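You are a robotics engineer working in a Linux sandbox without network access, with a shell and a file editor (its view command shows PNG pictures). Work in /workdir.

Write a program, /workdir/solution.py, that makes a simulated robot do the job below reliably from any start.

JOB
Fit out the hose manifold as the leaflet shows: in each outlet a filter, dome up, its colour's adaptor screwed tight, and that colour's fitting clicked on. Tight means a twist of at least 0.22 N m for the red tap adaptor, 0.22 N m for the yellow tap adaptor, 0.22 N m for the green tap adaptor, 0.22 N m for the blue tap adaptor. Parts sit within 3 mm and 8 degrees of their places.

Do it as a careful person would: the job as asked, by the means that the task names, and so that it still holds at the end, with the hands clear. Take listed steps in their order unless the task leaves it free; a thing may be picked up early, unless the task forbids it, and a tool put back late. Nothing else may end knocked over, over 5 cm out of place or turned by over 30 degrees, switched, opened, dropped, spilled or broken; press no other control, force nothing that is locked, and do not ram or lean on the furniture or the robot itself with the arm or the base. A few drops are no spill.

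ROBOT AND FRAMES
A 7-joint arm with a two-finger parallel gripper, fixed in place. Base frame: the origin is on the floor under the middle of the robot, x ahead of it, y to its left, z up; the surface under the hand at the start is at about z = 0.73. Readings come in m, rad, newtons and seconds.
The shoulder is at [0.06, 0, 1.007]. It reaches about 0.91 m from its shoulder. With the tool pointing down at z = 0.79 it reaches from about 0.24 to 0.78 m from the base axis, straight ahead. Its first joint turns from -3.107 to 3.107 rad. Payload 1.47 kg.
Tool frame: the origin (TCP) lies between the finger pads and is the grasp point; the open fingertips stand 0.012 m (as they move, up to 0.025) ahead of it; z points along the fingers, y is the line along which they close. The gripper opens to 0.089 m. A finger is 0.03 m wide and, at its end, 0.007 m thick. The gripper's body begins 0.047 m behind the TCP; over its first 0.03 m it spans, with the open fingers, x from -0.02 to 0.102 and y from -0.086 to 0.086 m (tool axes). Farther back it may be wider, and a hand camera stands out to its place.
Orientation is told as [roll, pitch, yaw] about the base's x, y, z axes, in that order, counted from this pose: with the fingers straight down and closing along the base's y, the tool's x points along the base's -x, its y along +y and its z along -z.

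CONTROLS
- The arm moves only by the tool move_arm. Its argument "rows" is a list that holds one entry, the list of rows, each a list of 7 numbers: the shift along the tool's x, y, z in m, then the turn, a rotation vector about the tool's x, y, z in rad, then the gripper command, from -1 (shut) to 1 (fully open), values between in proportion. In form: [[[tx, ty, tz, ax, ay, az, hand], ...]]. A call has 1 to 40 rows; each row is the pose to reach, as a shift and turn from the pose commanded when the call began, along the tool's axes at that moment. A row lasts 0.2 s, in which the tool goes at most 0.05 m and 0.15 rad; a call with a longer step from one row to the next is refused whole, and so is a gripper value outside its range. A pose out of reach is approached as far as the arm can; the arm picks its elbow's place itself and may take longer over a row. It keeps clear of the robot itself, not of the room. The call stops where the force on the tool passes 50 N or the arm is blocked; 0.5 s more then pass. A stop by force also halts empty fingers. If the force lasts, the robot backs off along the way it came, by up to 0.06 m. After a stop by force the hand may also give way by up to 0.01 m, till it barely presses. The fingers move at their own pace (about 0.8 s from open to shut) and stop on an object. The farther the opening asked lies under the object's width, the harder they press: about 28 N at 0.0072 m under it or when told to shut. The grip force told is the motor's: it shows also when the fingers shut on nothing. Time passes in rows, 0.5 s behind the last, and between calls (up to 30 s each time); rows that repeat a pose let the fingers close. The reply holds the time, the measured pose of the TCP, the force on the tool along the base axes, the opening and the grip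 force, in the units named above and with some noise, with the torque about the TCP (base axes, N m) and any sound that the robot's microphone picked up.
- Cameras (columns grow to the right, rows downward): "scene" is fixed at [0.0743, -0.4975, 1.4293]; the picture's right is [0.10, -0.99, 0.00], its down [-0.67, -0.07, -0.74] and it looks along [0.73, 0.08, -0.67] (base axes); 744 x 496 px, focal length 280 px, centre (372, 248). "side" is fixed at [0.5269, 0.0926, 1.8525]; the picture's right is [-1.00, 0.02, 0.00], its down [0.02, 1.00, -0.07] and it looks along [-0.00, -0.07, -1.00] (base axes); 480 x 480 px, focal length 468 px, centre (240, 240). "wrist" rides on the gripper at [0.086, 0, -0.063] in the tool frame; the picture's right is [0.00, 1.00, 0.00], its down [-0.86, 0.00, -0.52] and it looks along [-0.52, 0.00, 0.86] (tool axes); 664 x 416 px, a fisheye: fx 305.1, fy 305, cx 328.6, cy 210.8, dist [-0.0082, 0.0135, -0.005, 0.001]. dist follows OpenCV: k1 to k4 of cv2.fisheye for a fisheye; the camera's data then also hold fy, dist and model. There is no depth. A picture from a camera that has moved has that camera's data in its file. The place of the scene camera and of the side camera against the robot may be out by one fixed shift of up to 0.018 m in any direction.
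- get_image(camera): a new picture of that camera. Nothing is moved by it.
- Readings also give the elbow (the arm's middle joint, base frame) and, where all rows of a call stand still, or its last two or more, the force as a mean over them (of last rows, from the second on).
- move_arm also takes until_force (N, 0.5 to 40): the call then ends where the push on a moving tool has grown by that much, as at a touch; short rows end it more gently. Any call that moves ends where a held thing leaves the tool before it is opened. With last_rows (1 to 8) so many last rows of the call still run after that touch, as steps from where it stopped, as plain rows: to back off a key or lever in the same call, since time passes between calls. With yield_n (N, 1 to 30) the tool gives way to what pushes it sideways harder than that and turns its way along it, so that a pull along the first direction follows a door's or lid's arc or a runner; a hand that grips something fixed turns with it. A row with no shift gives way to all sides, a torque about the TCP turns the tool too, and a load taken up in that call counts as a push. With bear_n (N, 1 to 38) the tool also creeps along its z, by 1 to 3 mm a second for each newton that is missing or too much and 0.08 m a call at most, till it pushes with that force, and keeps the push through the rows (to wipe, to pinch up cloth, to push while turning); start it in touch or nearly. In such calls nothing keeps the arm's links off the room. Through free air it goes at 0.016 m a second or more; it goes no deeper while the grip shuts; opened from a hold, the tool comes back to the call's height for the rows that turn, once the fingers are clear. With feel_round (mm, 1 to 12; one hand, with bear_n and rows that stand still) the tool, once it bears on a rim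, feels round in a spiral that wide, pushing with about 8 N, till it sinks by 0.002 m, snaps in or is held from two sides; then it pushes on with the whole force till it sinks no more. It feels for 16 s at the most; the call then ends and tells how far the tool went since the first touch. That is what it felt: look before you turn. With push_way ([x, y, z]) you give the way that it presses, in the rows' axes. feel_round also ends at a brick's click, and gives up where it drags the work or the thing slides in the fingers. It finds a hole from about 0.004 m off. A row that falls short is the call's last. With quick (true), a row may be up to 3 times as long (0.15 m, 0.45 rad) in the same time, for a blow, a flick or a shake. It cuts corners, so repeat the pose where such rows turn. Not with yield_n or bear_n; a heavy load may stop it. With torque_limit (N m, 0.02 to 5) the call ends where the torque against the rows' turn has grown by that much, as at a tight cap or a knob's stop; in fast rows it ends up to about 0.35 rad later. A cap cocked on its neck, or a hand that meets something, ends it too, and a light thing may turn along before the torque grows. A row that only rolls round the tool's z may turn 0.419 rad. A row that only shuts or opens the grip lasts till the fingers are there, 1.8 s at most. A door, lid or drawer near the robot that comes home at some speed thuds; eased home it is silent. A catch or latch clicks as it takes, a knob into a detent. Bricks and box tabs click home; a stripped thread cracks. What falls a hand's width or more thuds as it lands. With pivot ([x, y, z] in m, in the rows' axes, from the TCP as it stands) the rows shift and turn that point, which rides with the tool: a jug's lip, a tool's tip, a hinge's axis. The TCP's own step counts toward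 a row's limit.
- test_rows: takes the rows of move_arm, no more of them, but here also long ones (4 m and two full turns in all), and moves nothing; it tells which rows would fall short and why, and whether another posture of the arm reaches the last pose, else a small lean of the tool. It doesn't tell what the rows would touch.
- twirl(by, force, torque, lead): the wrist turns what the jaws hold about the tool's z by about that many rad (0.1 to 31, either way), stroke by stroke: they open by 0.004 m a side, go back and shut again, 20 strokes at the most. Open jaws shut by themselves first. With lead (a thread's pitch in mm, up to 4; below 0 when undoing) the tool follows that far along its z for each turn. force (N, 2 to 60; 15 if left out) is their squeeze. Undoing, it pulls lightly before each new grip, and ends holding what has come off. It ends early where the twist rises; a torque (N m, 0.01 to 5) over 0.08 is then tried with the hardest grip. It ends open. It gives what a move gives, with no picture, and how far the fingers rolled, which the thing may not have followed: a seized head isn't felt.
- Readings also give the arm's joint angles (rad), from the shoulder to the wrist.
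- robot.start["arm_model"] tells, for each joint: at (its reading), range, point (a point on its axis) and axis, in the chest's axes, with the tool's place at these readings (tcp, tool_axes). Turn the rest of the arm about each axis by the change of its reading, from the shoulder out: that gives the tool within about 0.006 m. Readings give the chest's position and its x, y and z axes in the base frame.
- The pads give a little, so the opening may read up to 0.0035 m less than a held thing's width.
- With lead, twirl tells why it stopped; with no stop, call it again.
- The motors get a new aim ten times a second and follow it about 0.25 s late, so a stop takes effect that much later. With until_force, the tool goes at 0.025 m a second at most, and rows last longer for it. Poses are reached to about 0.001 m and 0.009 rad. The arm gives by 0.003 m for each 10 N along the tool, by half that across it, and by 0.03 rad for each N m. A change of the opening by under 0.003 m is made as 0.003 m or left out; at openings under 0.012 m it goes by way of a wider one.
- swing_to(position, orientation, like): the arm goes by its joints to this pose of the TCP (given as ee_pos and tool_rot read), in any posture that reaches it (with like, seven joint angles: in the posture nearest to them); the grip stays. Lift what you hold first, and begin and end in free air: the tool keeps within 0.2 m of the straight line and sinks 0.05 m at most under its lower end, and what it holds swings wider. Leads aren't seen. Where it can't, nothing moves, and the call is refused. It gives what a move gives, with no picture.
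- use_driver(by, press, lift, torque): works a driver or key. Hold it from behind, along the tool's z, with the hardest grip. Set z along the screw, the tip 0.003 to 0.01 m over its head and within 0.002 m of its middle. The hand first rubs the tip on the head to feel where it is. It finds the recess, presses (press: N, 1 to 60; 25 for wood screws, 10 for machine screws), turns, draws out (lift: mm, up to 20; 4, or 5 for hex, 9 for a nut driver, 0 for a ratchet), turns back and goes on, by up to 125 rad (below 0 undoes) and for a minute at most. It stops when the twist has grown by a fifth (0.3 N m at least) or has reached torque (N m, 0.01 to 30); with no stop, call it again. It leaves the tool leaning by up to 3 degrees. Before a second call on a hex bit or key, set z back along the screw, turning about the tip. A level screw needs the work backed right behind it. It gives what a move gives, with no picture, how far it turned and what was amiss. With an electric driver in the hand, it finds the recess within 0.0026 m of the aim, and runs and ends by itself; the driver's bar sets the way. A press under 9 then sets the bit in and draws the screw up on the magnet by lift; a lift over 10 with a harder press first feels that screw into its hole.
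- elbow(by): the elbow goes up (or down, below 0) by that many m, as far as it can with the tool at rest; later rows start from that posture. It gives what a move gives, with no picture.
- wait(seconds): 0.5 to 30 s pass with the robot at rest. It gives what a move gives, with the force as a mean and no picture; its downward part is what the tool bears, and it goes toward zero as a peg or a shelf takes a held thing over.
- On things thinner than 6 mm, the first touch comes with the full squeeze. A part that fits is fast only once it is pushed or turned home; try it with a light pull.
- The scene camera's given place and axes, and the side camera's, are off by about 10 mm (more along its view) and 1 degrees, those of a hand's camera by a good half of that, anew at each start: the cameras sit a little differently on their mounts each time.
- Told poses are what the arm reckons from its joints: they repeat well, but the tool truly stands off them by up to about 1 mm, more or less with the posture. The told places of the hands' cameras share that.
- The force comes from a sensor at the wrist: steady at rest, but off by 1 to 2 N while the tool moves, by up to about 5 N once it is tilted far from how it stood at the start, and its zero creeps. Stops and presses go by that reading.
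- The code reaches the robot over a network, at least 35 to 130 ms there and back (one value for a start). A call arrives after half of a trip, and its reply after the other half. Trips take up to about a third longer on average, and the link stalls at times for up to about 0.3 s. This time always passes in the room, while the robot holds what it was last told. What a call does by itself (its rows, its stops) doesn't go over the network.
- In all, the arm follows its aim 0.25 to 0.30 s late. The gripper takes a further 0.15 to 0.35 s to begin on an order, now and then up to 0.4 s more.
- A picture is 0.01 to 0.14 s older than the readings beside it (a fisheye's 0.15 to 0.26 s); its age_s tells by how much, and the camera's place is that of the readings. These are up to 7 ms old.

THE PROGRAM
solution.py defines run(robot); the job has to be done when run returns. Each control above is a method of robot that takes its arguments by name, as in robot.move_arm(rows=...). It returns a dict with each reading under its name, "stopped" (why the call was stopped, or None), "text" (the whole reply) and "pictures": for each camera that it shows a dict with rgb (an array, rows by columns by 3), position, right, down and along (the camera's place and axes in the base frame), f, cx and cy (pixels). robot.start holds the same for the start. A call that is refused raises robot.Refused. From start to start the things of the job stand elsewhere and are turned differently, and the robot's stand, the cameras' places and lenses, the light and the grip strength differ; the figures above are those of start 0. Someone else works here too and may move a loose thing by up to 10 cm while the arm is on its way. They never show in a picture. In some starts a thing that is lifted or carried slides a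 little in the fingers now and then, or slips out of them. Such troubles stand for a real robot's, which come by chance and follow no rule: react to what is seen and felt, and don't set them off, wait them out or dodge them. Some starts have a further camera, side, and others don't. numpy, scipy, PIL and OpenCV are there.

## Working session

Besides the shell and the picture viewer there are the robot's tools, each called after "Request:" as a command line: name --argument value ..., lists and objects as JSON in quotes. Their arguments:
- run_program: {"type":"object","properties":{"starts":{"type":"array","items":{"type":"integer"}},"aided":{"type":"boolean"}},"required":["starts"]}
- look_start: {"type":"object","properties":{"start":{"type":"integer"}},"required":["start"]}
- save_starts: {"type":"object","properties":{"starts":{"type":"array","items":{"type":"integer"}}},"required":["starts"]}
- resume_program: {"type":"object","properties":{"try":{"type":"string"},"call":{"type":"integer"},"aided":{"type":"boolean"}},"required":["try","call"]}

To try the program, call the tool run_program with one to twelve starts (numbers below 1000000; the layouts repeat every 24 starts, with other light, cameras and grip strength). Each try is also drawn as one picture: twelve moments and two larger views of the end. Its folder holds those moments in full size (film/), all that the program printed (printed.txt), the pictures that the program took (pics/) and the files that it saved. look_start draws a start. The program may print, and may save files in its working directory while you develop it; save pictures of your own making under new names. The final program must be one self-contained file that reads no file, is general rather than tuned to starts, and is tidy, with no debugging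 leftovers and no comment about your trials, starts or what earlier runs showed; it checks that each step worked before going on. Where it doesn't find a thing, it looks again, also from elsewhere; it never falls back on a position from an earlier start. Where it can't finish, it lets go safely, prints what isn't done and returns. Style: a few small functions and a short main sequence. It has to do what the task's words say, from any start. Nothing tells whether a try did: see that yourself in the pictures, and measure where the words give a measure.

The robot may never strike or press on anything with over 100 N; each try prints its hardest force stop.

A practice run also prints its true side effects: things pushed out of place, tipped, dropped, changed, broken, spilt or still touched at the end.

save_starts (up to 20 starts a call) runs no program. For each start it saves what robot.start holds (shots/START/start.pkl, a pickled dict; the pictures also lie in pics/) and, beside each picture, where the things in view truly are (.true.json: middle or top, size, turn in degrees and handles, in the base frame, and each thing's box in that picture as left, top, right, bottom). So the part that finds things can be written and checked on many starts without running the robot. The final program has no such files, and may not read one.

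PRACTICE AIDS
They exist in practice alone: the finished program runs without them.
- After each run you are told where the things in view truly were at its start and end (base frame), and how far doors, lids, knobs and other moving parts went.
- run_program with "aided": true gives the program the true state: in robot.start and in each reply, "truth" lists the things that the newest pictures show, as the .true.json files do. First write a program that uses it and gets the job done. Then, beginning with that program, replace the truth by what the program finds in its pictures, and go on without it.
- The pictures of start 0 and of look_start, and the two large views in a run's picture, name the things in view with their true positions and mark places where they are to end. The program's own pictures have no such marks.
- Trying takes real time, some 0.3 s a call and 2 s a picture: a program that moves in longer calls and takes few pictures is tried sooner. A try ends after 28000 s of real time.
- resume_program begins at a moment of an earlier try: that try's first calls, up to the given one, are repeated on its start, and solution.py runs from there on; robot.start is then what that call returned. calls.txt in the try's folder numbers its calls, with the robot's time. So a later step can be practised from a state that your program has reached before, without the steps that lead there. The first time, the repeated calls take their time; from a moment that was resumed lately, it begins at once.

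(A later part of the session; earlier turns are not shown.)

Request:
run_program --starts '[14412,14413,14414,14415,14416,14417,14418,14419,14420,14421,14422,14423]'

```text
start 14412: the program ran to its end; ended at 1859 s after 825 calls; force stops 0; side effects: none; picture: runs/039_start14412/film.png
truly, at the start (base frame, m): hose manifold middle [0.503, -0.009, 0.771], turned 105.0 degrees; filter washer middle [0.663, 0.229, 0.749], turned 136.0 degrees; filter washer middle [0.743, -0.11, 0.749], turned -79.0 degrees; filter washer middle [0.787, -0.349, 0.744], turned -126.0 degrees; filter washer middle [0.582, -0.294, 0.749], turned -91.0 degrees; red tap adaptor middle [0.727, -0.209, 0.76], turned 146.0 degrees; red hose coupler middle [0.662, 0.056, 0.758], turned 81.0 degrees; yellow tap adaptor middle [0.763, 0.155, 0.76], turned 57.0 degrees; yellow drip reducer middle [0.526, -0.282, 0.758], turned -140.0 degrees; green tap adaptor middle [0.739, 0.019, 0.76], turned 154.0 degrees; green end stop middle [0.662, 0.306, 0.758], turned 42.0 degrees; blue tap adaptor middle [0.653, -0.11, 0.76], turned 109.0 degrees; blue hose coupler middle [0.629, -0.31, 0.758], turned 100.0 degrees; hose manifold board middle [0.625, -0.067, 0.736], turned -91.0 degrees
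truly, at the end (base frame, m): hose manifold middle [0.52, -0.008, 0.771], turned 99.0 degrees; filter washer middle [0.525, -0.04, 0.795], turned 128.0 degrees; filter washer middle [0.515, 0.029, 0.795], turned -27.0 degrees; filter washer middle [0.505, 0.098, 0.795], turned -40.0 degrees; filter washer middle [0.536, -0.109, 0.795], turned -53.0 degrees; red tap adaptor middle [0.536, -0.11, 0.814], turned 78.0 degrees; red hose coupler middle [0.536, -0.11, 0.842], turned -92.0 degrees; yellow tap adaptor middle [0.525, -0.041, 0.814], turned 49.0 degrees; yellow drip reducer middle [0.525, -0.041, 0.843], turned -79.0 degrees; green tap adaptor middle [0.515, 0.029, 0.814], turned 77.0 degrees; green end stop middle [0.515, 0.029, 0.833], turned 26.0 degrees; blue tap adaptor middle [0.504, 0.098, 0.814], turned -115.0 degrees; blue hose coupler middle [0.504, 0.098, 0.842], turned 115.0 degrees; hose manifold board middle [0.625, -0.067, 0.736], turned -91.0 degrees
filter of the yellow outlet: the filter is not at its place
All four outlets are fitted out.

start 14413: the program ran to its end; ended at 2224 s after 1057 calls; force stops 0; side effects: none; picture: runs/039_start14413/film.png
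truly, at the start (base frame, m): hose manifold middle [0.491, -0.162, 0.771], turned -96.0 degrees; filter washer middle [0.624, 0.248, 0.749], turned 82.0 degrees; filter washer middle [0.65, 0.009, 0.749], turned -127.0 degrees; filter washer middle [0.654, 0.058, 0.749], turned -114.0 degrees; filter washer middle [0.725, 0.05, 0.749], turned -97.0 degrees; red tap adaptor middle [0.658, -0.137, 0.76], turned 128.0 degrees; red hose coupler middle [0.667, 0.343, 0.758], turned -111.0 degrees; yellow tap adaptor middle [0.489, 0.048, 0.76], turned -60.0 degrees; yellow drip reducer middle [0.639, -0.304, 0.758], turned 137.0 degrees; green tap adaptor middle [0.706, -0.248, 0.76], turned -104.0 degrees; green end stop middle [0.568, 0.091, 0.758], turned -43.0 degrees; blue tap adaptor middle [0.514, 0.204, 0.76], turned 125.0 degrees; blue hose coupler middle [0.76, -0.338, 0.752], turned 53.0 degrees; hose manifold board middle [0.575, -0.005, 0.736], turned -89.0 degrees
truly, at the end (base frame, m): hose manifold middle [0.489, -0.16, 0.771], turned -97.0 degrees; filter washer middle [0.485, -0.197, 0.795], turned -41.0 degrees; filter washer middle [0.501, -0.058, 0.795], turned -132.0 degrees; filter washer middle [0.493, -0.127, 0.795], turned -130.0 degrees; filter washer middle [0.476, -0.266, 0.795], turned 72.0 degrees; red tap adaptor middle [0.501, -0.058, 0.814], turned 62.0 degrees; red hose coupler middle [0.501, -0.058, 0.842], turned 103.0 degrees; yellow tap adaptor middle [0.492, -0.127, 0.814], turned 62.0 degrees; yellow drip reducer middle [0.492, -0.127, 0.843], turned 91.0 degrees; green tap adaptor middle [0.484, -0.197, 0.814], turned -62.0 degrees; green end stop middle [0.484, -0.197, 0.833], turned 121.0 degrees; blue tap adaptor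 middle [0.476, -0.267, 0.814], turned -130.0 degrees; blue hose coupler middle [0.476, -0.267, 0.842], turned 8.0 degrees; hose manifold board middle [0.575, -0.005, 0.736], turned -89.0 degrees
filter of the green outlet: a move was stopped: the held thing left the tool; the commanded pose is now the measured one
adaptor of the green outlet: the green adaptor would not go into its place
coupler of the blue outlet: the blue coupler has shifted in the fingers
All four outlets are fitted out.

start 14414: the program ran to its end; ended at 1884 s after 852 calls; force stops 0; side effects: none; picture: runs/039_start14414/film.png
truly, at the start (base frame, m): hose manifold middle [0.465, -0.065, 0.771], turned -159.0 degrees; filter washer middle [0.471, 0.091, 0.749], turned -130.0 degrees; filter washer middle [0.66, 0.347, 0.749], turned -50.0 degrees; filter washer middle [0.693, -0.165, 0.749], turned 114.0 degrees; filter washer middle [0.743, -0.044, 0.749], turned 93.0 degrees; red tap adaptor middle [0.837, -0.256, 0.747], turned -22.0 degrees; red hose coupler middle [0.692, 0.079, 0.758], turned 121.0 degrees; yellow tap adaptor middle [0.724, 0.274, 0.76], turned 106.0 degrees; yellow drip reducer middle [0.575, -0.344, 0.758], turned -130.0 degrees; green tap adaptor middle [0.76, -0.201, 0.76], turned -119.0 degrees; green end stop middle [0.58, 0.098, 0.758], turned -46.0 degrees; blue tap adaptor middle [0.535, 0.215, 0.76], turned 154.0 degrees; blue hose coupler middle [0.573, -0.263, 0.758], turned -141.0 degrees; hose manifold board middle [0.619, -0.018, 0.736], turned -88.0 degrees
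truly, at the end (base frame, m): hose manifold middle [0.572, -0.105, 0.771], turned -129.0 degrees; filter washer middle [0.638, -0.025, 0.795], turned -4.0 degrees; filter washer middle [0.506, -0.188, 0.795], turned 62.0 degrees; filter washer middle [0.594, -0.08, 0.795], turned -95.0 degrees; filter washer middle [0.55, -0.134, 0.795], turned -120.0 degrees; red tap adaptor middle [0.638, -0.025, 0.814], turned -169.0 degrees; red hose coupler middle [0.638, -0.025, 0.842], turned -119.0 degrees; yellow tap adaptor middle [0.593, -0.08, 0.814], turned -75.0 degrees; yellow drip reducer middle [0.593, -0.08, 0.843], turned 17.0 degrees; green tap adaptor middle [0.549, -0.134, 0.814], turned -154.0 degrees; green end stop middle [0.549, -0.134, 0.833], turned 85.0 degrees; blue tap adaptor middle [0.505, -0.188, 0.814], turned 30.0 degrees; blue hose coupler middle [0.505, -0.188, 0.842], turned 56.0 degrees; hose manifold board middle [0.619, -0.018, 0.736], turned -88.0 degrees
All four outlets are fitted out.

start 14415: the program ran to its end; ended at 1806 s after 809 calls; force stops 0; side effects: none; picture: runs/039_start14415/film.png
truly, at the start (base frame, m): hose manifold middle [0.556, 0.053, 0.771], turned -89.0 degrees; filter washer middle [0.715, -0.113, 0.749], turned 132.0 degrees; filter washer middle [0.661, 0.243, 0.749], turned -174.0 degrees; filter washer middle [0.767, -0.044, 0.749], turned 92.0 degrees; filter washer middle [0.467, 0.08, 0.749], turned -35.0 degrees; red tap adaptor middle [0.733, 0.045, 0.76], turned 144.0 degrees; red hose coupler middle [0.723, 0.211, 0.758], turned 99.0 degrees; yellow tap adaptor middle [0.647, 0.343, 0.76], turned -146.0 degrees; yellow drip reducer middle [0.552, -0.194, 0.758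], turned -103.0 degrees; green tap adaptor middle [0.741, -0.294, 0.76], turned -177.0 degrees; green end stop middle [0.567, 0.375, 0.758], turned 39.0 degrees; blue tap adaptor middle [0.752, 0.369, 0.76], turned 125.0 degrees; blue hose coupler middle [0.569, -0.25, 0.758], turned -2.0 degrees
truly, at the end (base frame, m): hose manifold middle [0.556, 0.053, 0.771], turned -89.0 degrees; filter washer middle [0.555, 0.016, 0.795], turned 145.0 degrees; filter washer middle [0.556, 0.085, 0.795], turned 169.0 degrees; filter washer middle [0.558, -0.054, 0.795], turned 154.0 degrees; filter washer middle [0.555, 0.155, 0.795], turned 136.0 degrees; red tap adaptor middle [0.555, 0.156, 0.814], turned -67.0 degrees; red hose coupler middle [0.555, 0.156, 0.842], turned 72.0 degrees; yellow tap adaptor middle [0.555, 0.086, 0.814], turned 79.0 degrees; yellow drip reducer middle [0.555, 0.086, 0.843], turned 127.0 degrees; green tap adaptor middle [0.556, 0.016, 0.814], turned -136.0 degrees; green end stop middle [0.556, 0.016, 0.833], turned 6.0 degrees; blue tap adaptor middle [0.557, -0.054, 0.814], turned -150.0 degrees; blue hose coupler middle [0.557, -0.054, 0.842], turned 72.0 degrees; hose manifold board middle [0.626, 0.051, 0.736], turned -89.0 degrees
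filter of the green outlet: the filter is not at its place
All four outlets are fitted out.

start 14416: the program ran to its end; ended at 1922 s after 879 calls; force stops 0; side effects: none; picture: runs/039_start14416/film.png
truly, at the start (base frame, m): hose manifold middle [0.546, 0.037, 0.771], turned -93.0 degrees; filter washer middle [0.464, 0.035, 0.749], turned 116.0 degrees; filter washer middle [0.625, 0.051, 0.749], turned 61.0 degrees; filter washer middle [0.621, -0.082, 0.749], turned 25.0 degrees; filter washer middle [0.696, 0.14, 0.749], turned -115.0 degrees; red tap adaptor middle [0.749, -0.325, 0.76], turned -102.0 degrees; red hose coupler middle [0.658, 0.342, 0.758], turned -121.0 degrees; yellow tap adaptor middle [0.578, 0.259, 0.76], turned -121.0 degrees; yellow drip reducer middle [0.69, -0.08, 0.758], turned -138.0 degrees; green tap adaptor middle [0.686, -0.323, 0.76], turned 168.0 degrees; green end stop middle [0.777, 0.382, 0.758], turned 103.0 degrees; blue tap adaptor middle [0.57, 0.331, 0.76], turned -123.0 degrees; blue hose coupler middle [0.503, -0.166, 0.758], turned -57.0 degrees; hose manifold board middle [0.616, 0.031, 0.736], turned -93.0 degrees
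truly, at the end (base frame, m): hose manifold middle [0.545, 0.037, 0.771], turned -93.0 degrees; filter washer middle [0.551, 0.141, 0.795], turned -72.0 degrees; filter washer middle [0.544, 0.001, 0.795], turned 53.0 degrees; filter washer middle [0.547, 0.071, 0.795], turned 31.0 degrees; filter washer middle [0.541, -0.069, 0.795], turned -128.0 degrees; red tap adaptor middle [0.551, 0.14, 0.814], turned 70.0 degrees; red hose coupler middle [0.551, 0.14, 0.842], turned -89.0 degrees; yellow tap adaptor middle [0.547, 0.07, 0.814], turned 72.0 degrees; yellow drip reducer middle [0.547, 0.07, 0.843], turned -97.0 degrees; green tap adaptor middle [0.544, 0.0, 0.814], turned 91.0 degrees; green end stop middle [0.544, 0.0, 0.833], turned 77.0 degrees; blue tap adaptor middle [0.54, -0.07, 0.814], turned -110.0 degrees; blue hose coupler middle [0.54, -0.07, 0.842], turned 74.0 degrees; hose manifold board middle [0.616, 0.031, 0.736], turned -93.0 degrees
All four outlets are fitted out.

start 14417: the program ran to its end; ended at 1788 s after 819 calls; force stops 0; side effects: none; picture: runs/039_start14417/film.png
truly, at the start (base frame, m): hose manifold middle [0.469, 0.081, 0.771], turned 90.0 degrees; filter washer middle [0.549, -0.107, 0.749], turned -149.0 degrees; filter washer middle [0.747, -0.05, 0.749], turned -98.0 degrees; filter washer middle [0.672, -0.276, 0.749], turned -17.0 degrees; filter washer middle [0.696, 0.084, 0.749], turned 61.0 degrees; red tap adaptor middle [0.558, -0.172, 0.76], turned -146.0 degrees; red hose coupler middle [0.543, 0.267, 0.758], turned -141.0 degrees; yellow tap adaptor middle [0.661, 0.445, 0.76], turned 174.0 degrees; yellow drip reducer middle [0.793, -0.262, 0.758], turned 108.0 degrees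; green tap adaptor middle [0.761, -0.19, 0.76], turned 157.0 degrees; green end stop middle [0.613, 0.212, 0.758], turned 171.0 degrees; blue tap adaptor middle [0.681, 0.234, 0.76], turned 96.0 degrees; blue hose coupler middle [0.59, -0.26, 0.758], turned 96.0 degrees; hose manifold board middle [0.599, 0.048, 0.736], turned -85.0 degrees
truly, at the end (base frame, m): hose manifold middle [0.468, 0.081, 0.771], turned 90.0 degrees; filter washer middle [0.468, -0.022, 0.795], turned -145.0 degrees; filter washer middle [0.467, 0.188, 0.795], turned -78.0 degrees; filter washer middle [0.467, 0.118, 0.795], turned 10.0 degrees; filter washer middle [0.469, 0.048, 0.795], turned 56.0 degrees; red tap adaptor middle [0.469, -0.022, 0.814], turned -107.0 degrees; red hose coupler middle [0.469, -0.022, 0.842], turned 101.0 degrees; yellow tap adaptor middle [0.468, 0.048, 0.814], turned 78.0 degrees; yellow drip reducer middle [0.468, 0.048, 0.843], turned -91.0 degrees; green tap adaptor middle [0.468, 0.118, 0.814], turned -105.0 degrees; green end stop middle [0.468, 0.118, 0.833], turned 153.0 degrees; blue tap adaptor middle [0.467, 0.188, 0.814], turned -100.0 degrees; blue hose coupler middle [0.467, 0.188, 0.842], turned -122.0 degrees; hose manifold board middle [0.599, 0.048, 0.736], turned -85.0 degrees
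filter of the red outlet: the fingers stopped at 0.0081 instead of 0.0142
All four outlets are fitted out.

start 14418: the program ran to its end; ended at 1809 s after 805 calls; force stops 0; side effects: none; picture: runs/039_start14418/film.png
truly, at the start (base frame, m): hose manifold middle [0.498, 0.005, 0.771], turned -114.0 degrees; filter washer middle [0.578, 0.292, 0.749], turned 104.0 degrees; filter washer middle [0.757, 0.063, 0.749], turned 100.0 degrees; filter washer middle [0.593, -0.214, 0.749], turned 72.0 degrees; filter washer middle [0.751, 0.175, 0.749], turned -66.0 degrees; red tap adaptor middle [0.742, -0.081, 0.76], turned 178.0 degrees; red hose coupler middle [0.733, 0.4, 0.758], turned -53.0 degrees; yellow tap adaptor middle [0.663, 0.311, 0.76], turned -66.0 degrees; yellow drip reducer middle [0.64, -0.081, 0.758], turned 165.0 degrees; green tap adaptor middle [0.663, -0.238, 0.76], turned 163.0 degrees; green end stop middle [0.725, 0.279, 0.758], turned 166.0 degrees; blue tap adaptor middle [0.522, 0.238, 0.76], turned -30.0 degrees; blue hose coupler middle [0.697, -0.332, 0.758], turned 81.0 degrees; hose manifold board middle [0.623, 0.05, 0.736], turned -90.0 degrees
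truly, at the end (base frame, m): hose manifold middle [0.516, 0.004, 0.771], turned -102.0 degrees; filter washer middle [0.521, 0.036, 0.795], turned -114.0 degrees; filter washer middle [0.508, -0.031, 0.795], turned 42.0 degrees; filter washer middle [0.537, 0.105, 0.795], turned -100.0 degrees; filter washer middle [0.494, -0.101, 0.795], turned -120.0 degrees; red tap adaptor middle [0.537, 0.105, 0.814], turned -116.0 degrees; red hose coupler middle [0.537, 0.105, 0.842], turned -80.0 degrees; yellow tap adaptor middle [0.522, 0.037, 0.814], turned -99.0 degrees; yellow drip reducer middle [0.522, 0.037, 0.843], turned -46.0 degrees; green tap adaptor middle [0.508, -0.032, 0.814], turned 21.0 degrees; green end stop middle [0.508, -0.032, 0.833], turned 146.0 degrees; blue tap adaptor middle [0.493, -0.1, 0.814], turned 81.0 degrees; blue hose coupler middle [0.493, -0.1, 0.842], turned -118.0 degrees; hose manifold board middle [0.623, 0.05, 0.736], turned -90.0 degrees
All four outlets are fitted out.

start 14419: the program ran to its end; ended at 1953 s after 875 calls; force stops 0; side effects: none; picture: runs/039_start14419/film.png
truly, at the start (base frame, m): hose manifold middle [0.466, 0.094, 0.771], turned 173.0 degrees; filter washer middle [0.67, 0.407, 0.749], turned -161.0 degrees; filter washer middle [0.695, -0.229, 0.749], turned 152.0 degrees; filter washer middle [0.727, -0.278, 0.749], turned 29.0 degrees; filter washer middle [0.655, -0.018, 0.749], turned 66.0 degrees; red tap adaptor middle [0.465, -0.083, 0.76], turned -125.0 degrees; red hose coupler middle [0.747, 0.295, 0.758], turned 72.0 degrees; yellow tap adaptor middle [0.527, 0.243, 0.76], turned -157.0 degrees; yellow drip reducer middle [0.699, -0.333, 0.758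], turned 153.0 degrees; green tap adaptor middle [0.711, 0.091, 0.76], turned 172.0 degrees; green end stop middle [0.584, 0.369, 0.758], turned -128.0 degrees; blue tap adaptor middle [0.708, 0.031, 0.76], turned -164.0 degrees; blue hose coupler middle [0.731, -0.161, 0.758], turned 41.0 degrees
truly, at the end (base frame, m): hose manifold middle [0.561, 0.114, 0.771], turned -130.0 degrees; filter washer middle [0.492, 0.032, 0.795], turned -68.0 degrees; filter washer middle [0.582, 0.139, 0.795], turned -52.0 degrees; filter washer middle [0.537, 0.085, 0.795], turned 142.0 degrees; filter washer middle [0.628, 0.192, 0.795], turned -153.0 degrees; red tap adaptor middle [0.628, 0.192, 0.814], turned 28.0 degrees; red hose coupler middle [0.628, 0.192, 0.842], turned -133.0 degrees; yellow tap adaptor middle [0.583, 0.139, 0.814], turned -40.0 degrees; yellow drip reducer middle [0.583, 0.139, 0.843], turned 73.0 degrees; green tap adaptor middle [0.537, 0.085, 0.814], turned 41.0 degrees; green end stop middle [0.537, 0.085, 0.833], turned -20.0 degrees; blue tap adaptor middle [0.492, 0.032, 0.814], turned -81.0 degrees; blue hose coupler middle [0.492, 0.032, 0.842], turned 28.0 degrees; hose manifold board middle [0.612, 0.02, 0.736], turned -89.0 degrees
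filter of the green outlet: a move was stopped: stopped in row 4: the held thing left the tool; the commanded pose is now the measured one
All four outlets are fitted out.

start 14420: the program ran to its end; ended at 2078 s after 950 calls; force stops 0; side effects: none; picture: runs/039_start14420/film.png
truly, at the start (base frame, m): hose manifold middle [0.475, 0.078, 0.771], turned 124.0 degrees; filter washer middle [0.618, 0.282, 0.749], turned -123.0 degrees; filter washer middle [0.56, -0.193, 0.749], turned 90.0 degrees; filter washer middle [0.632, 0.344, 0.749], turned -165.0 degrees; filter washer middle [0.65, -0.2, 0.749], turned 37.0 degrees; red tap adaptor middle [0.649, -0.268, 0.76], turned -139.0 degrees; red hose coupler middle [0.551, 0.292, 0.758], turned 171.0 degrees; yellow tap adaptor middle [0.763, 0.157, 0.76], turned -167.0 degrees; yellow drip reducer middle [0.651, -0.125, 0.758], turned -121.0 degrees; green tap adaptor middle [0.766, -0.293, 0.76], turned -100.0 degrees; green end stop middle [0.831, 0.34, 0.746], turned -88.0 degrees; blue tap adaptor middle [0.665, -0.041, 0.76], turned 118.0 degrees; blue hose coupler middle [0.729, -0.092, 0.758], turned 24.0 degrees
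truly, at the end (base frame, m): hose manifold middle [0.521, 0.061, 0.771], turned 96.0 degrees; filter washer middle [0.525, 0.028, 0.795], turned -140.0 degrees; filter washer middle [0.533, -0.042, 0.795], turned 113.0 degrees; filter washer middle [0.511, 0.167, 0.795], turned 174.0 degrees; filter washer middle [0.517, 0.096, 0.795], turned 62.0 degrees; red tap adaptor middle [0.532, -0.042, 0.814], turned 79.0 degrees; red hose coupler middle [0.532, -0.042, 0.842], turned -92.0 degrees; yellow tap adaptor middle [0.525, 0.028, 0.814], turned 68.0 degrees; yellow drip reducer middle [0.525, 0.028, 0.843], turned 133.0 degrees; green tap adaptor middle [0.517, 0.097, 0.814], turned -73.0 degrees; green end stop middle [0.517, 0.097, 0.833], turned -180.0 degrees; blue tap adaptor middle [0.51, 0.167, 0.814], turned 97.0 degrees; blue hose coupler middle [0.51, 0.167, 0.842], turned -70.0 degrees; hose manifold board middle [0.634, 0.068, 0.736], turned -91.0 degrees
adaptor of the green outlet: a move was stopped: stopped in row 16: the held thing left the tool; the commanded pose is now the measured one
All four outlets are fitted out.

start 14421: the program ran to its end; ended at 1962 s after 884 calls; force stops 0; side effects: none; picture: runs/039_start14421/film.png
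truly, at the start (base frame, m): hose manifold middle [0.488, 0.131, 0.771], turned 79.0 degrees; filter washer middle [0.658, 0.451, 0.749], turned 16.0 degrees; filter washer middle [0.729, 0.196, 0.749], turned -168.0 degrees; filter washer middle [0.673, 0.123, 0.749], turned -70.0 degrees; filter washer middle [0.63, 0.105, 0.749], turned 164.0 degrees; red tap adaptor middle [0.639, -0.166, 0.76], turned -117.0 degrees; red hose coupler middle [0.533, 0.5, 0.758], turned -179.0 degrees; yellow tap adaptor middle [0.606, 0.227, 0.76], turned -138.0 degrees; yellow drip reducer middle [0.733, 0.104, 0.758], turned 84.0 degrees; green tap adaptor middle [0.706, -0.057, 0.76], turned -107.0 degrees; green end stop middle [0.481, 0.404, 0.758], turned -15.0 degrees; blue tap adaptor middle [0.689, 0.367, 0.76], turned 98.0 degrees; blue hose coupler middle [0.759, -0.172, 0.758], turned -69.0 degrees
truly, at the end (base frame, m): hose manifold middle [0.487, 0.131, 0.771], turned 79.0 degrees; filter washer middle [0.508, 0.236, 0.795], turned -35.0 degrees; filter washer middle [0.494, 0.167, 0.795], turned 166.0 degrees; filter washer middle [0.482, 0.099, 0.795], turned -90.0 degrees; filter washer middle [0.468, 0.03, 0.795], turned 165.0 degrees; red tap adaptor middle [0.468, 0.03, 0.814], turned 83.0 degrees; red hose coupler middle [0.468, 0.03, 0.842], turned 87.0 degrees; yellow tap adaptor middle [0.481, 0.099, 0.814], turned 78.0 degrees; yellow drip reducer middle [0.481, 0.099, 0.843], turned -100.0 degrees; green tap adaptor middle [0.494, 0.168, 0.814], turned -153.0 degrees; green end stop middle [0.494, 0.168, 0.833], turned -65.0 degrees; blue tap adaptor middle [0.507, 0.236, 0.814], turned 64.0 degrees; blue hose coupler middle [0.507, 0.236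, 0.842], turned 89.0 degrees; hose manifold board middle [0.59, 0.181, 0.736], turned -86.0 degrees
filter of the red outlet: the fingers stopped at 0.0080 instead of 0.0142
All four outlets are fitted out.

start 14422: the program ran to its end; ended at 1862 s after 862 calls; force stops 0; side effects: none; picture: runs/039_start14422/film.png
truly, at the start (base frame, m): hose manifold middle [0.502, 0.122, 0.771], turned -92.0 degrees; filter washer middle [0.571, -0.091, 0.749], turned -4.0 degrees; filter washer middle [0.563, 0.357, 0.749], turned 116.0 degrees; filter washer middle [0.496, -0.15, 0.749], turned 27.0 degrees; filter washer middle [0.583, 0.212, 0.749], turned 140.0 degrees; red tap adaptor middle [0.697, -0.013, 0.76], turned -125.0 degrees; red hose coupler middle [0.675, 0.28, 0.758], turned -103.0 degrees; yellow tap adaptor middle [0.677, 0.151, 0.76], turned -100.0 degrees; yellow drip reducer middle [0.624, -0.252, 0.758], turned -101.0 degrees; green tap adaptor middle [0.684, -0.266, 0.76], turned 146.0 degrees; green end stop middle [0.548, 0.413, 0.758], turned -25.0 degrees; blue tap adaptor middle [0.717, 0.472, 0.76], turned -108.0 degrees; blue hose coupler middle [0.516, -0.098, 0.758], turned -45.0 degrees; hose manifold board middle [0.572, 0.118, 0.736], turned -92.0 degrees
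truly, at the end (base frame, m): hose manifold middle [0.501, 0.122, 0.771], turned -92.0 degrees; filter washer middle [0.503, 0.155, 0.795], turned -173.0 degrees; filter washer middle [0.498, 0.015, 0.795], turned 78.0 degrees; filter washer middle [0.505, 0.224, 0.795], turned 166.0 degrees; filter washer middle [0.5, 0.086, 0.795], turned 120.0 degrees; red tap adaptor middle [0.505, 0.225, 0.814], turned 88.0 degrees; red hose coupler middle [0.505, 0.225, 0.842], turned -100.0 degrees; yellow tap adaptor middle [0.502, 0.155, 0.814], turned 74.0 degrees; yellow drip reducer middle [0.502, 0.155, 0.843], turned -132.0 degrees; green tap adaptor middle [0.5, 0.085, 0.814], turned 68.0 degrees; green end stop middle [0.5, 0.085, 0.833], turned -64.0 degrees; blue tap adaptor middle [0.497, 0.015, 0.814], turned 93.0 degrees; blue hose coupler middle [0.497, 0.015, 0.842], turned 75.0 degrees; hose manifold board middle [0.572, 0.118, 0.736], turned -92.0 degrees
adaptor of the red outlet: a move was stopped: stopped in row 4: the held thing left the tool; the commanded pose is now the measured one
All four outlets are fitted out.

start 14423: the program ran to its end; ended at 1740 s after 782 calls; force stops 0; side effects: none; picture: runs/039_start14423/film.png
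truly, at the start (base frame, m): hose manifold middle [0.479, 0.071, 0.771], turned -162.0 degrees; filter washer middle [0.692, 0.146, 0.749], turned 179.0 degrees; filter washer middle [0.752, 0.11, 0.749], turned 83.0 degrees; filter washer middle [0.537, 0.202, 0.749], turned 80.0 degrees; filter washer middle [0.515, -0.227, 0.749], turned -81.0 degrees; red tap adaptor middle [0.672, -0.263, 0.76], turned 109.0 degrees; red hose coupler middle [0.663, 0.273, 0.758], turned 179.0 degrees; yellow tap adaptor middle [0.729, 0.062, 0.76], turned 176.0 degrees; yellow drip reducer middle [0.73, -0.386, 0.758], turned -114.0 degrees; green tap adaptor middle [0.707, -0.102, 0.76], turned 173.0 degrees; green end stop middle [0.758, -0.024, 0.758], turned 66.0 degrees; blue tap adaptor middle [0.602, 0.267, 0.76], turned -146.0 degrees; blue hose coupler middle [0.569, -0.268, 0.758], turned 67.0 degrees
truly, at the end (base frame, m): hose manifold middle [0.546, 0.048, 0.771], turned -122.0 degrees; filter washer middle [0.526, 0.016, 0.795], turned -29.0 degrees; filter washer middle [0.49, -0.044, 0.795], turned -156.0 degrees; filter washer middle [0.564, 0.075, 0.795], turned -155.0 degrees; filter washer middle [0.601, 0.134, 0.795], turned 93.0 degrees; red tap adaptor middle [0.601, 0.135, 0.814], turned -152.0 degrees; red hose coupler middle [0.601, 0.135, 0.842], turned -35.0 degrees; yellow tap adaptor middle [0.563, 0.076, 0.814], turned 25.0 degrees; yellow drip reducer middle [0.563, 0.076, 0.843], turned 102.0 degrees; green tap adaptor middle [0.526, 0.016, 0.814], turned 36.0 degrees; green end stop middle [0.526, 0.016, 0.833], turned -99.0 degrees; blue tap adaptor middle [0.489, -0.043, 0.814], turned -143.0 degrees; blue hose coupler middle [0.489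, -0.043, 0.842], turned 41.0 degrees; hose manifold board middle [0.622, -0.015, 0.736], turned -91.0 degrees
adaptor of the blue outlet: the blue adaptor has moved
All four outlets are fitted out.
```

View /workdir/runs/039_start14413/film.png

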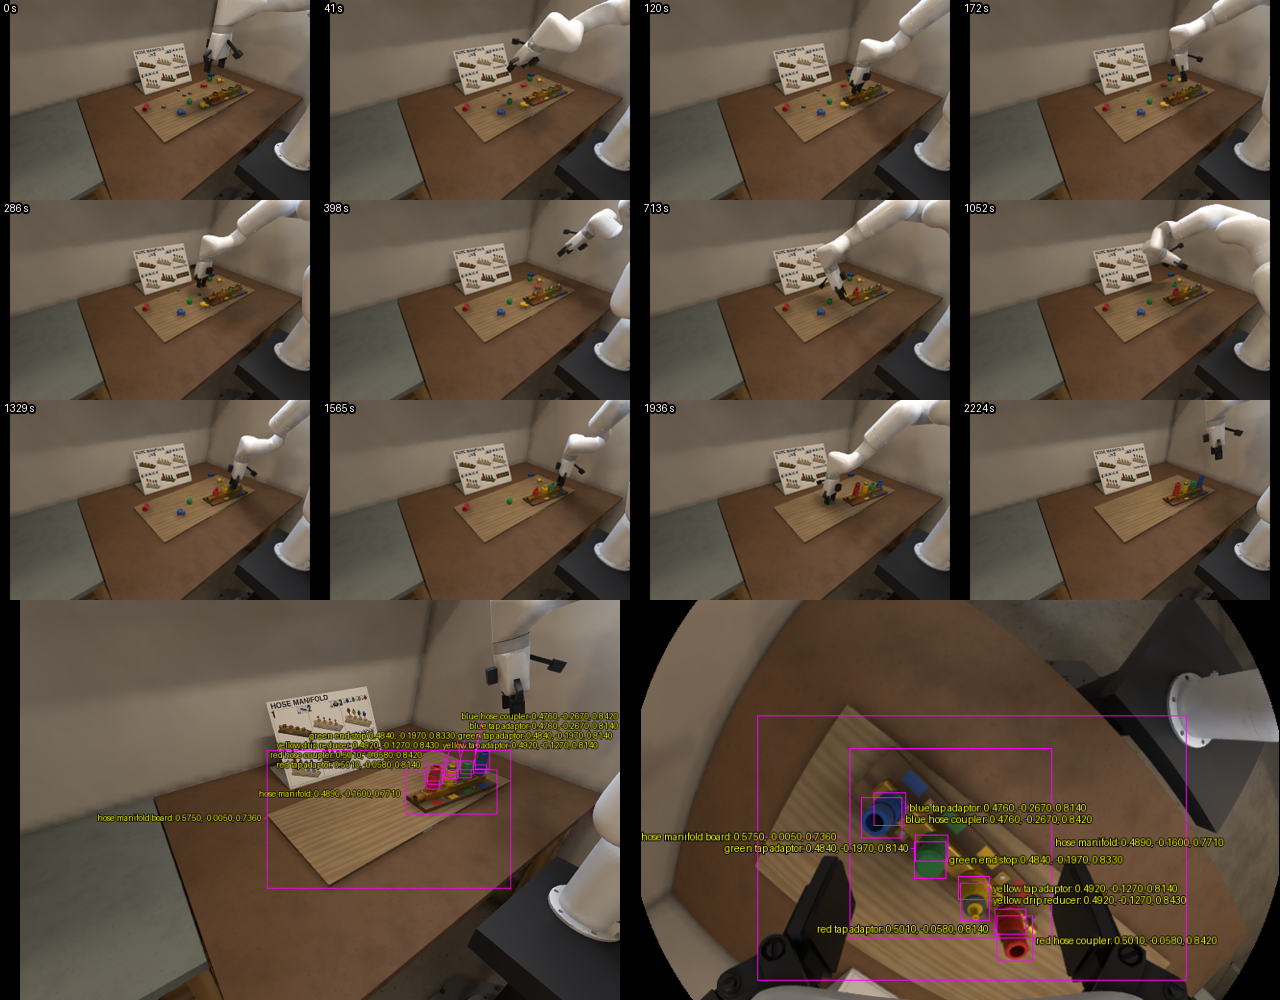

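```bash
cd /workdir && cmp solution.py runs/039_start14413/solution.py && cmp solution.py runs/038_start14400/solution.py && echo "same file as tried"; grep -nE "open\(|pickle|imwrite|truth|np\.(save|load)|print\(|^import|^from" solution.py
for pat in "left the tool|was lost" "shifted in the fingers" "fingers stopped" "would not go into" "has moved" "not at its place" "met something"; do echo "$pat: $(cat runs/03[89]_start*/printed.txt | grep -cE "$pat") in $(grep -lE "$pat" runs/03[89]_start*/printed.txt | wc -l) tries"; done
echo "tries with a retry: $(grep -l ' outlet: ' runs/03[89]_start*/printed.txt | wc -l) of $(ls -d runs/03[89]_start* | wc -l)"
```

```text
same file as tried
7:from collections import namedtuple
8:from itertools import product
10:import cv2
11:import numpy as np
12:from scipy.optimize import least_squares
13:from scipy.spatial.transform import Rotation
1645:            print(f"{task}: {trouble}")
1665:        print("All four outlets are fitted out.")
1667:        print(f"Stopped, as {trouble}. Not done: {', '.join(to_do)}.")
left the tool|was lost: 8 in 8 tries
shifted in the fingers: 4 in 3 tries
fingers stopped: 2 in 2 tries
would not go into: 2 in 2 tries
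has moved: 4 in 4 tries
not at its place: 5 in 4 tries
met something: 0 in 0 tries
tries with a retry: 18 of 24
```

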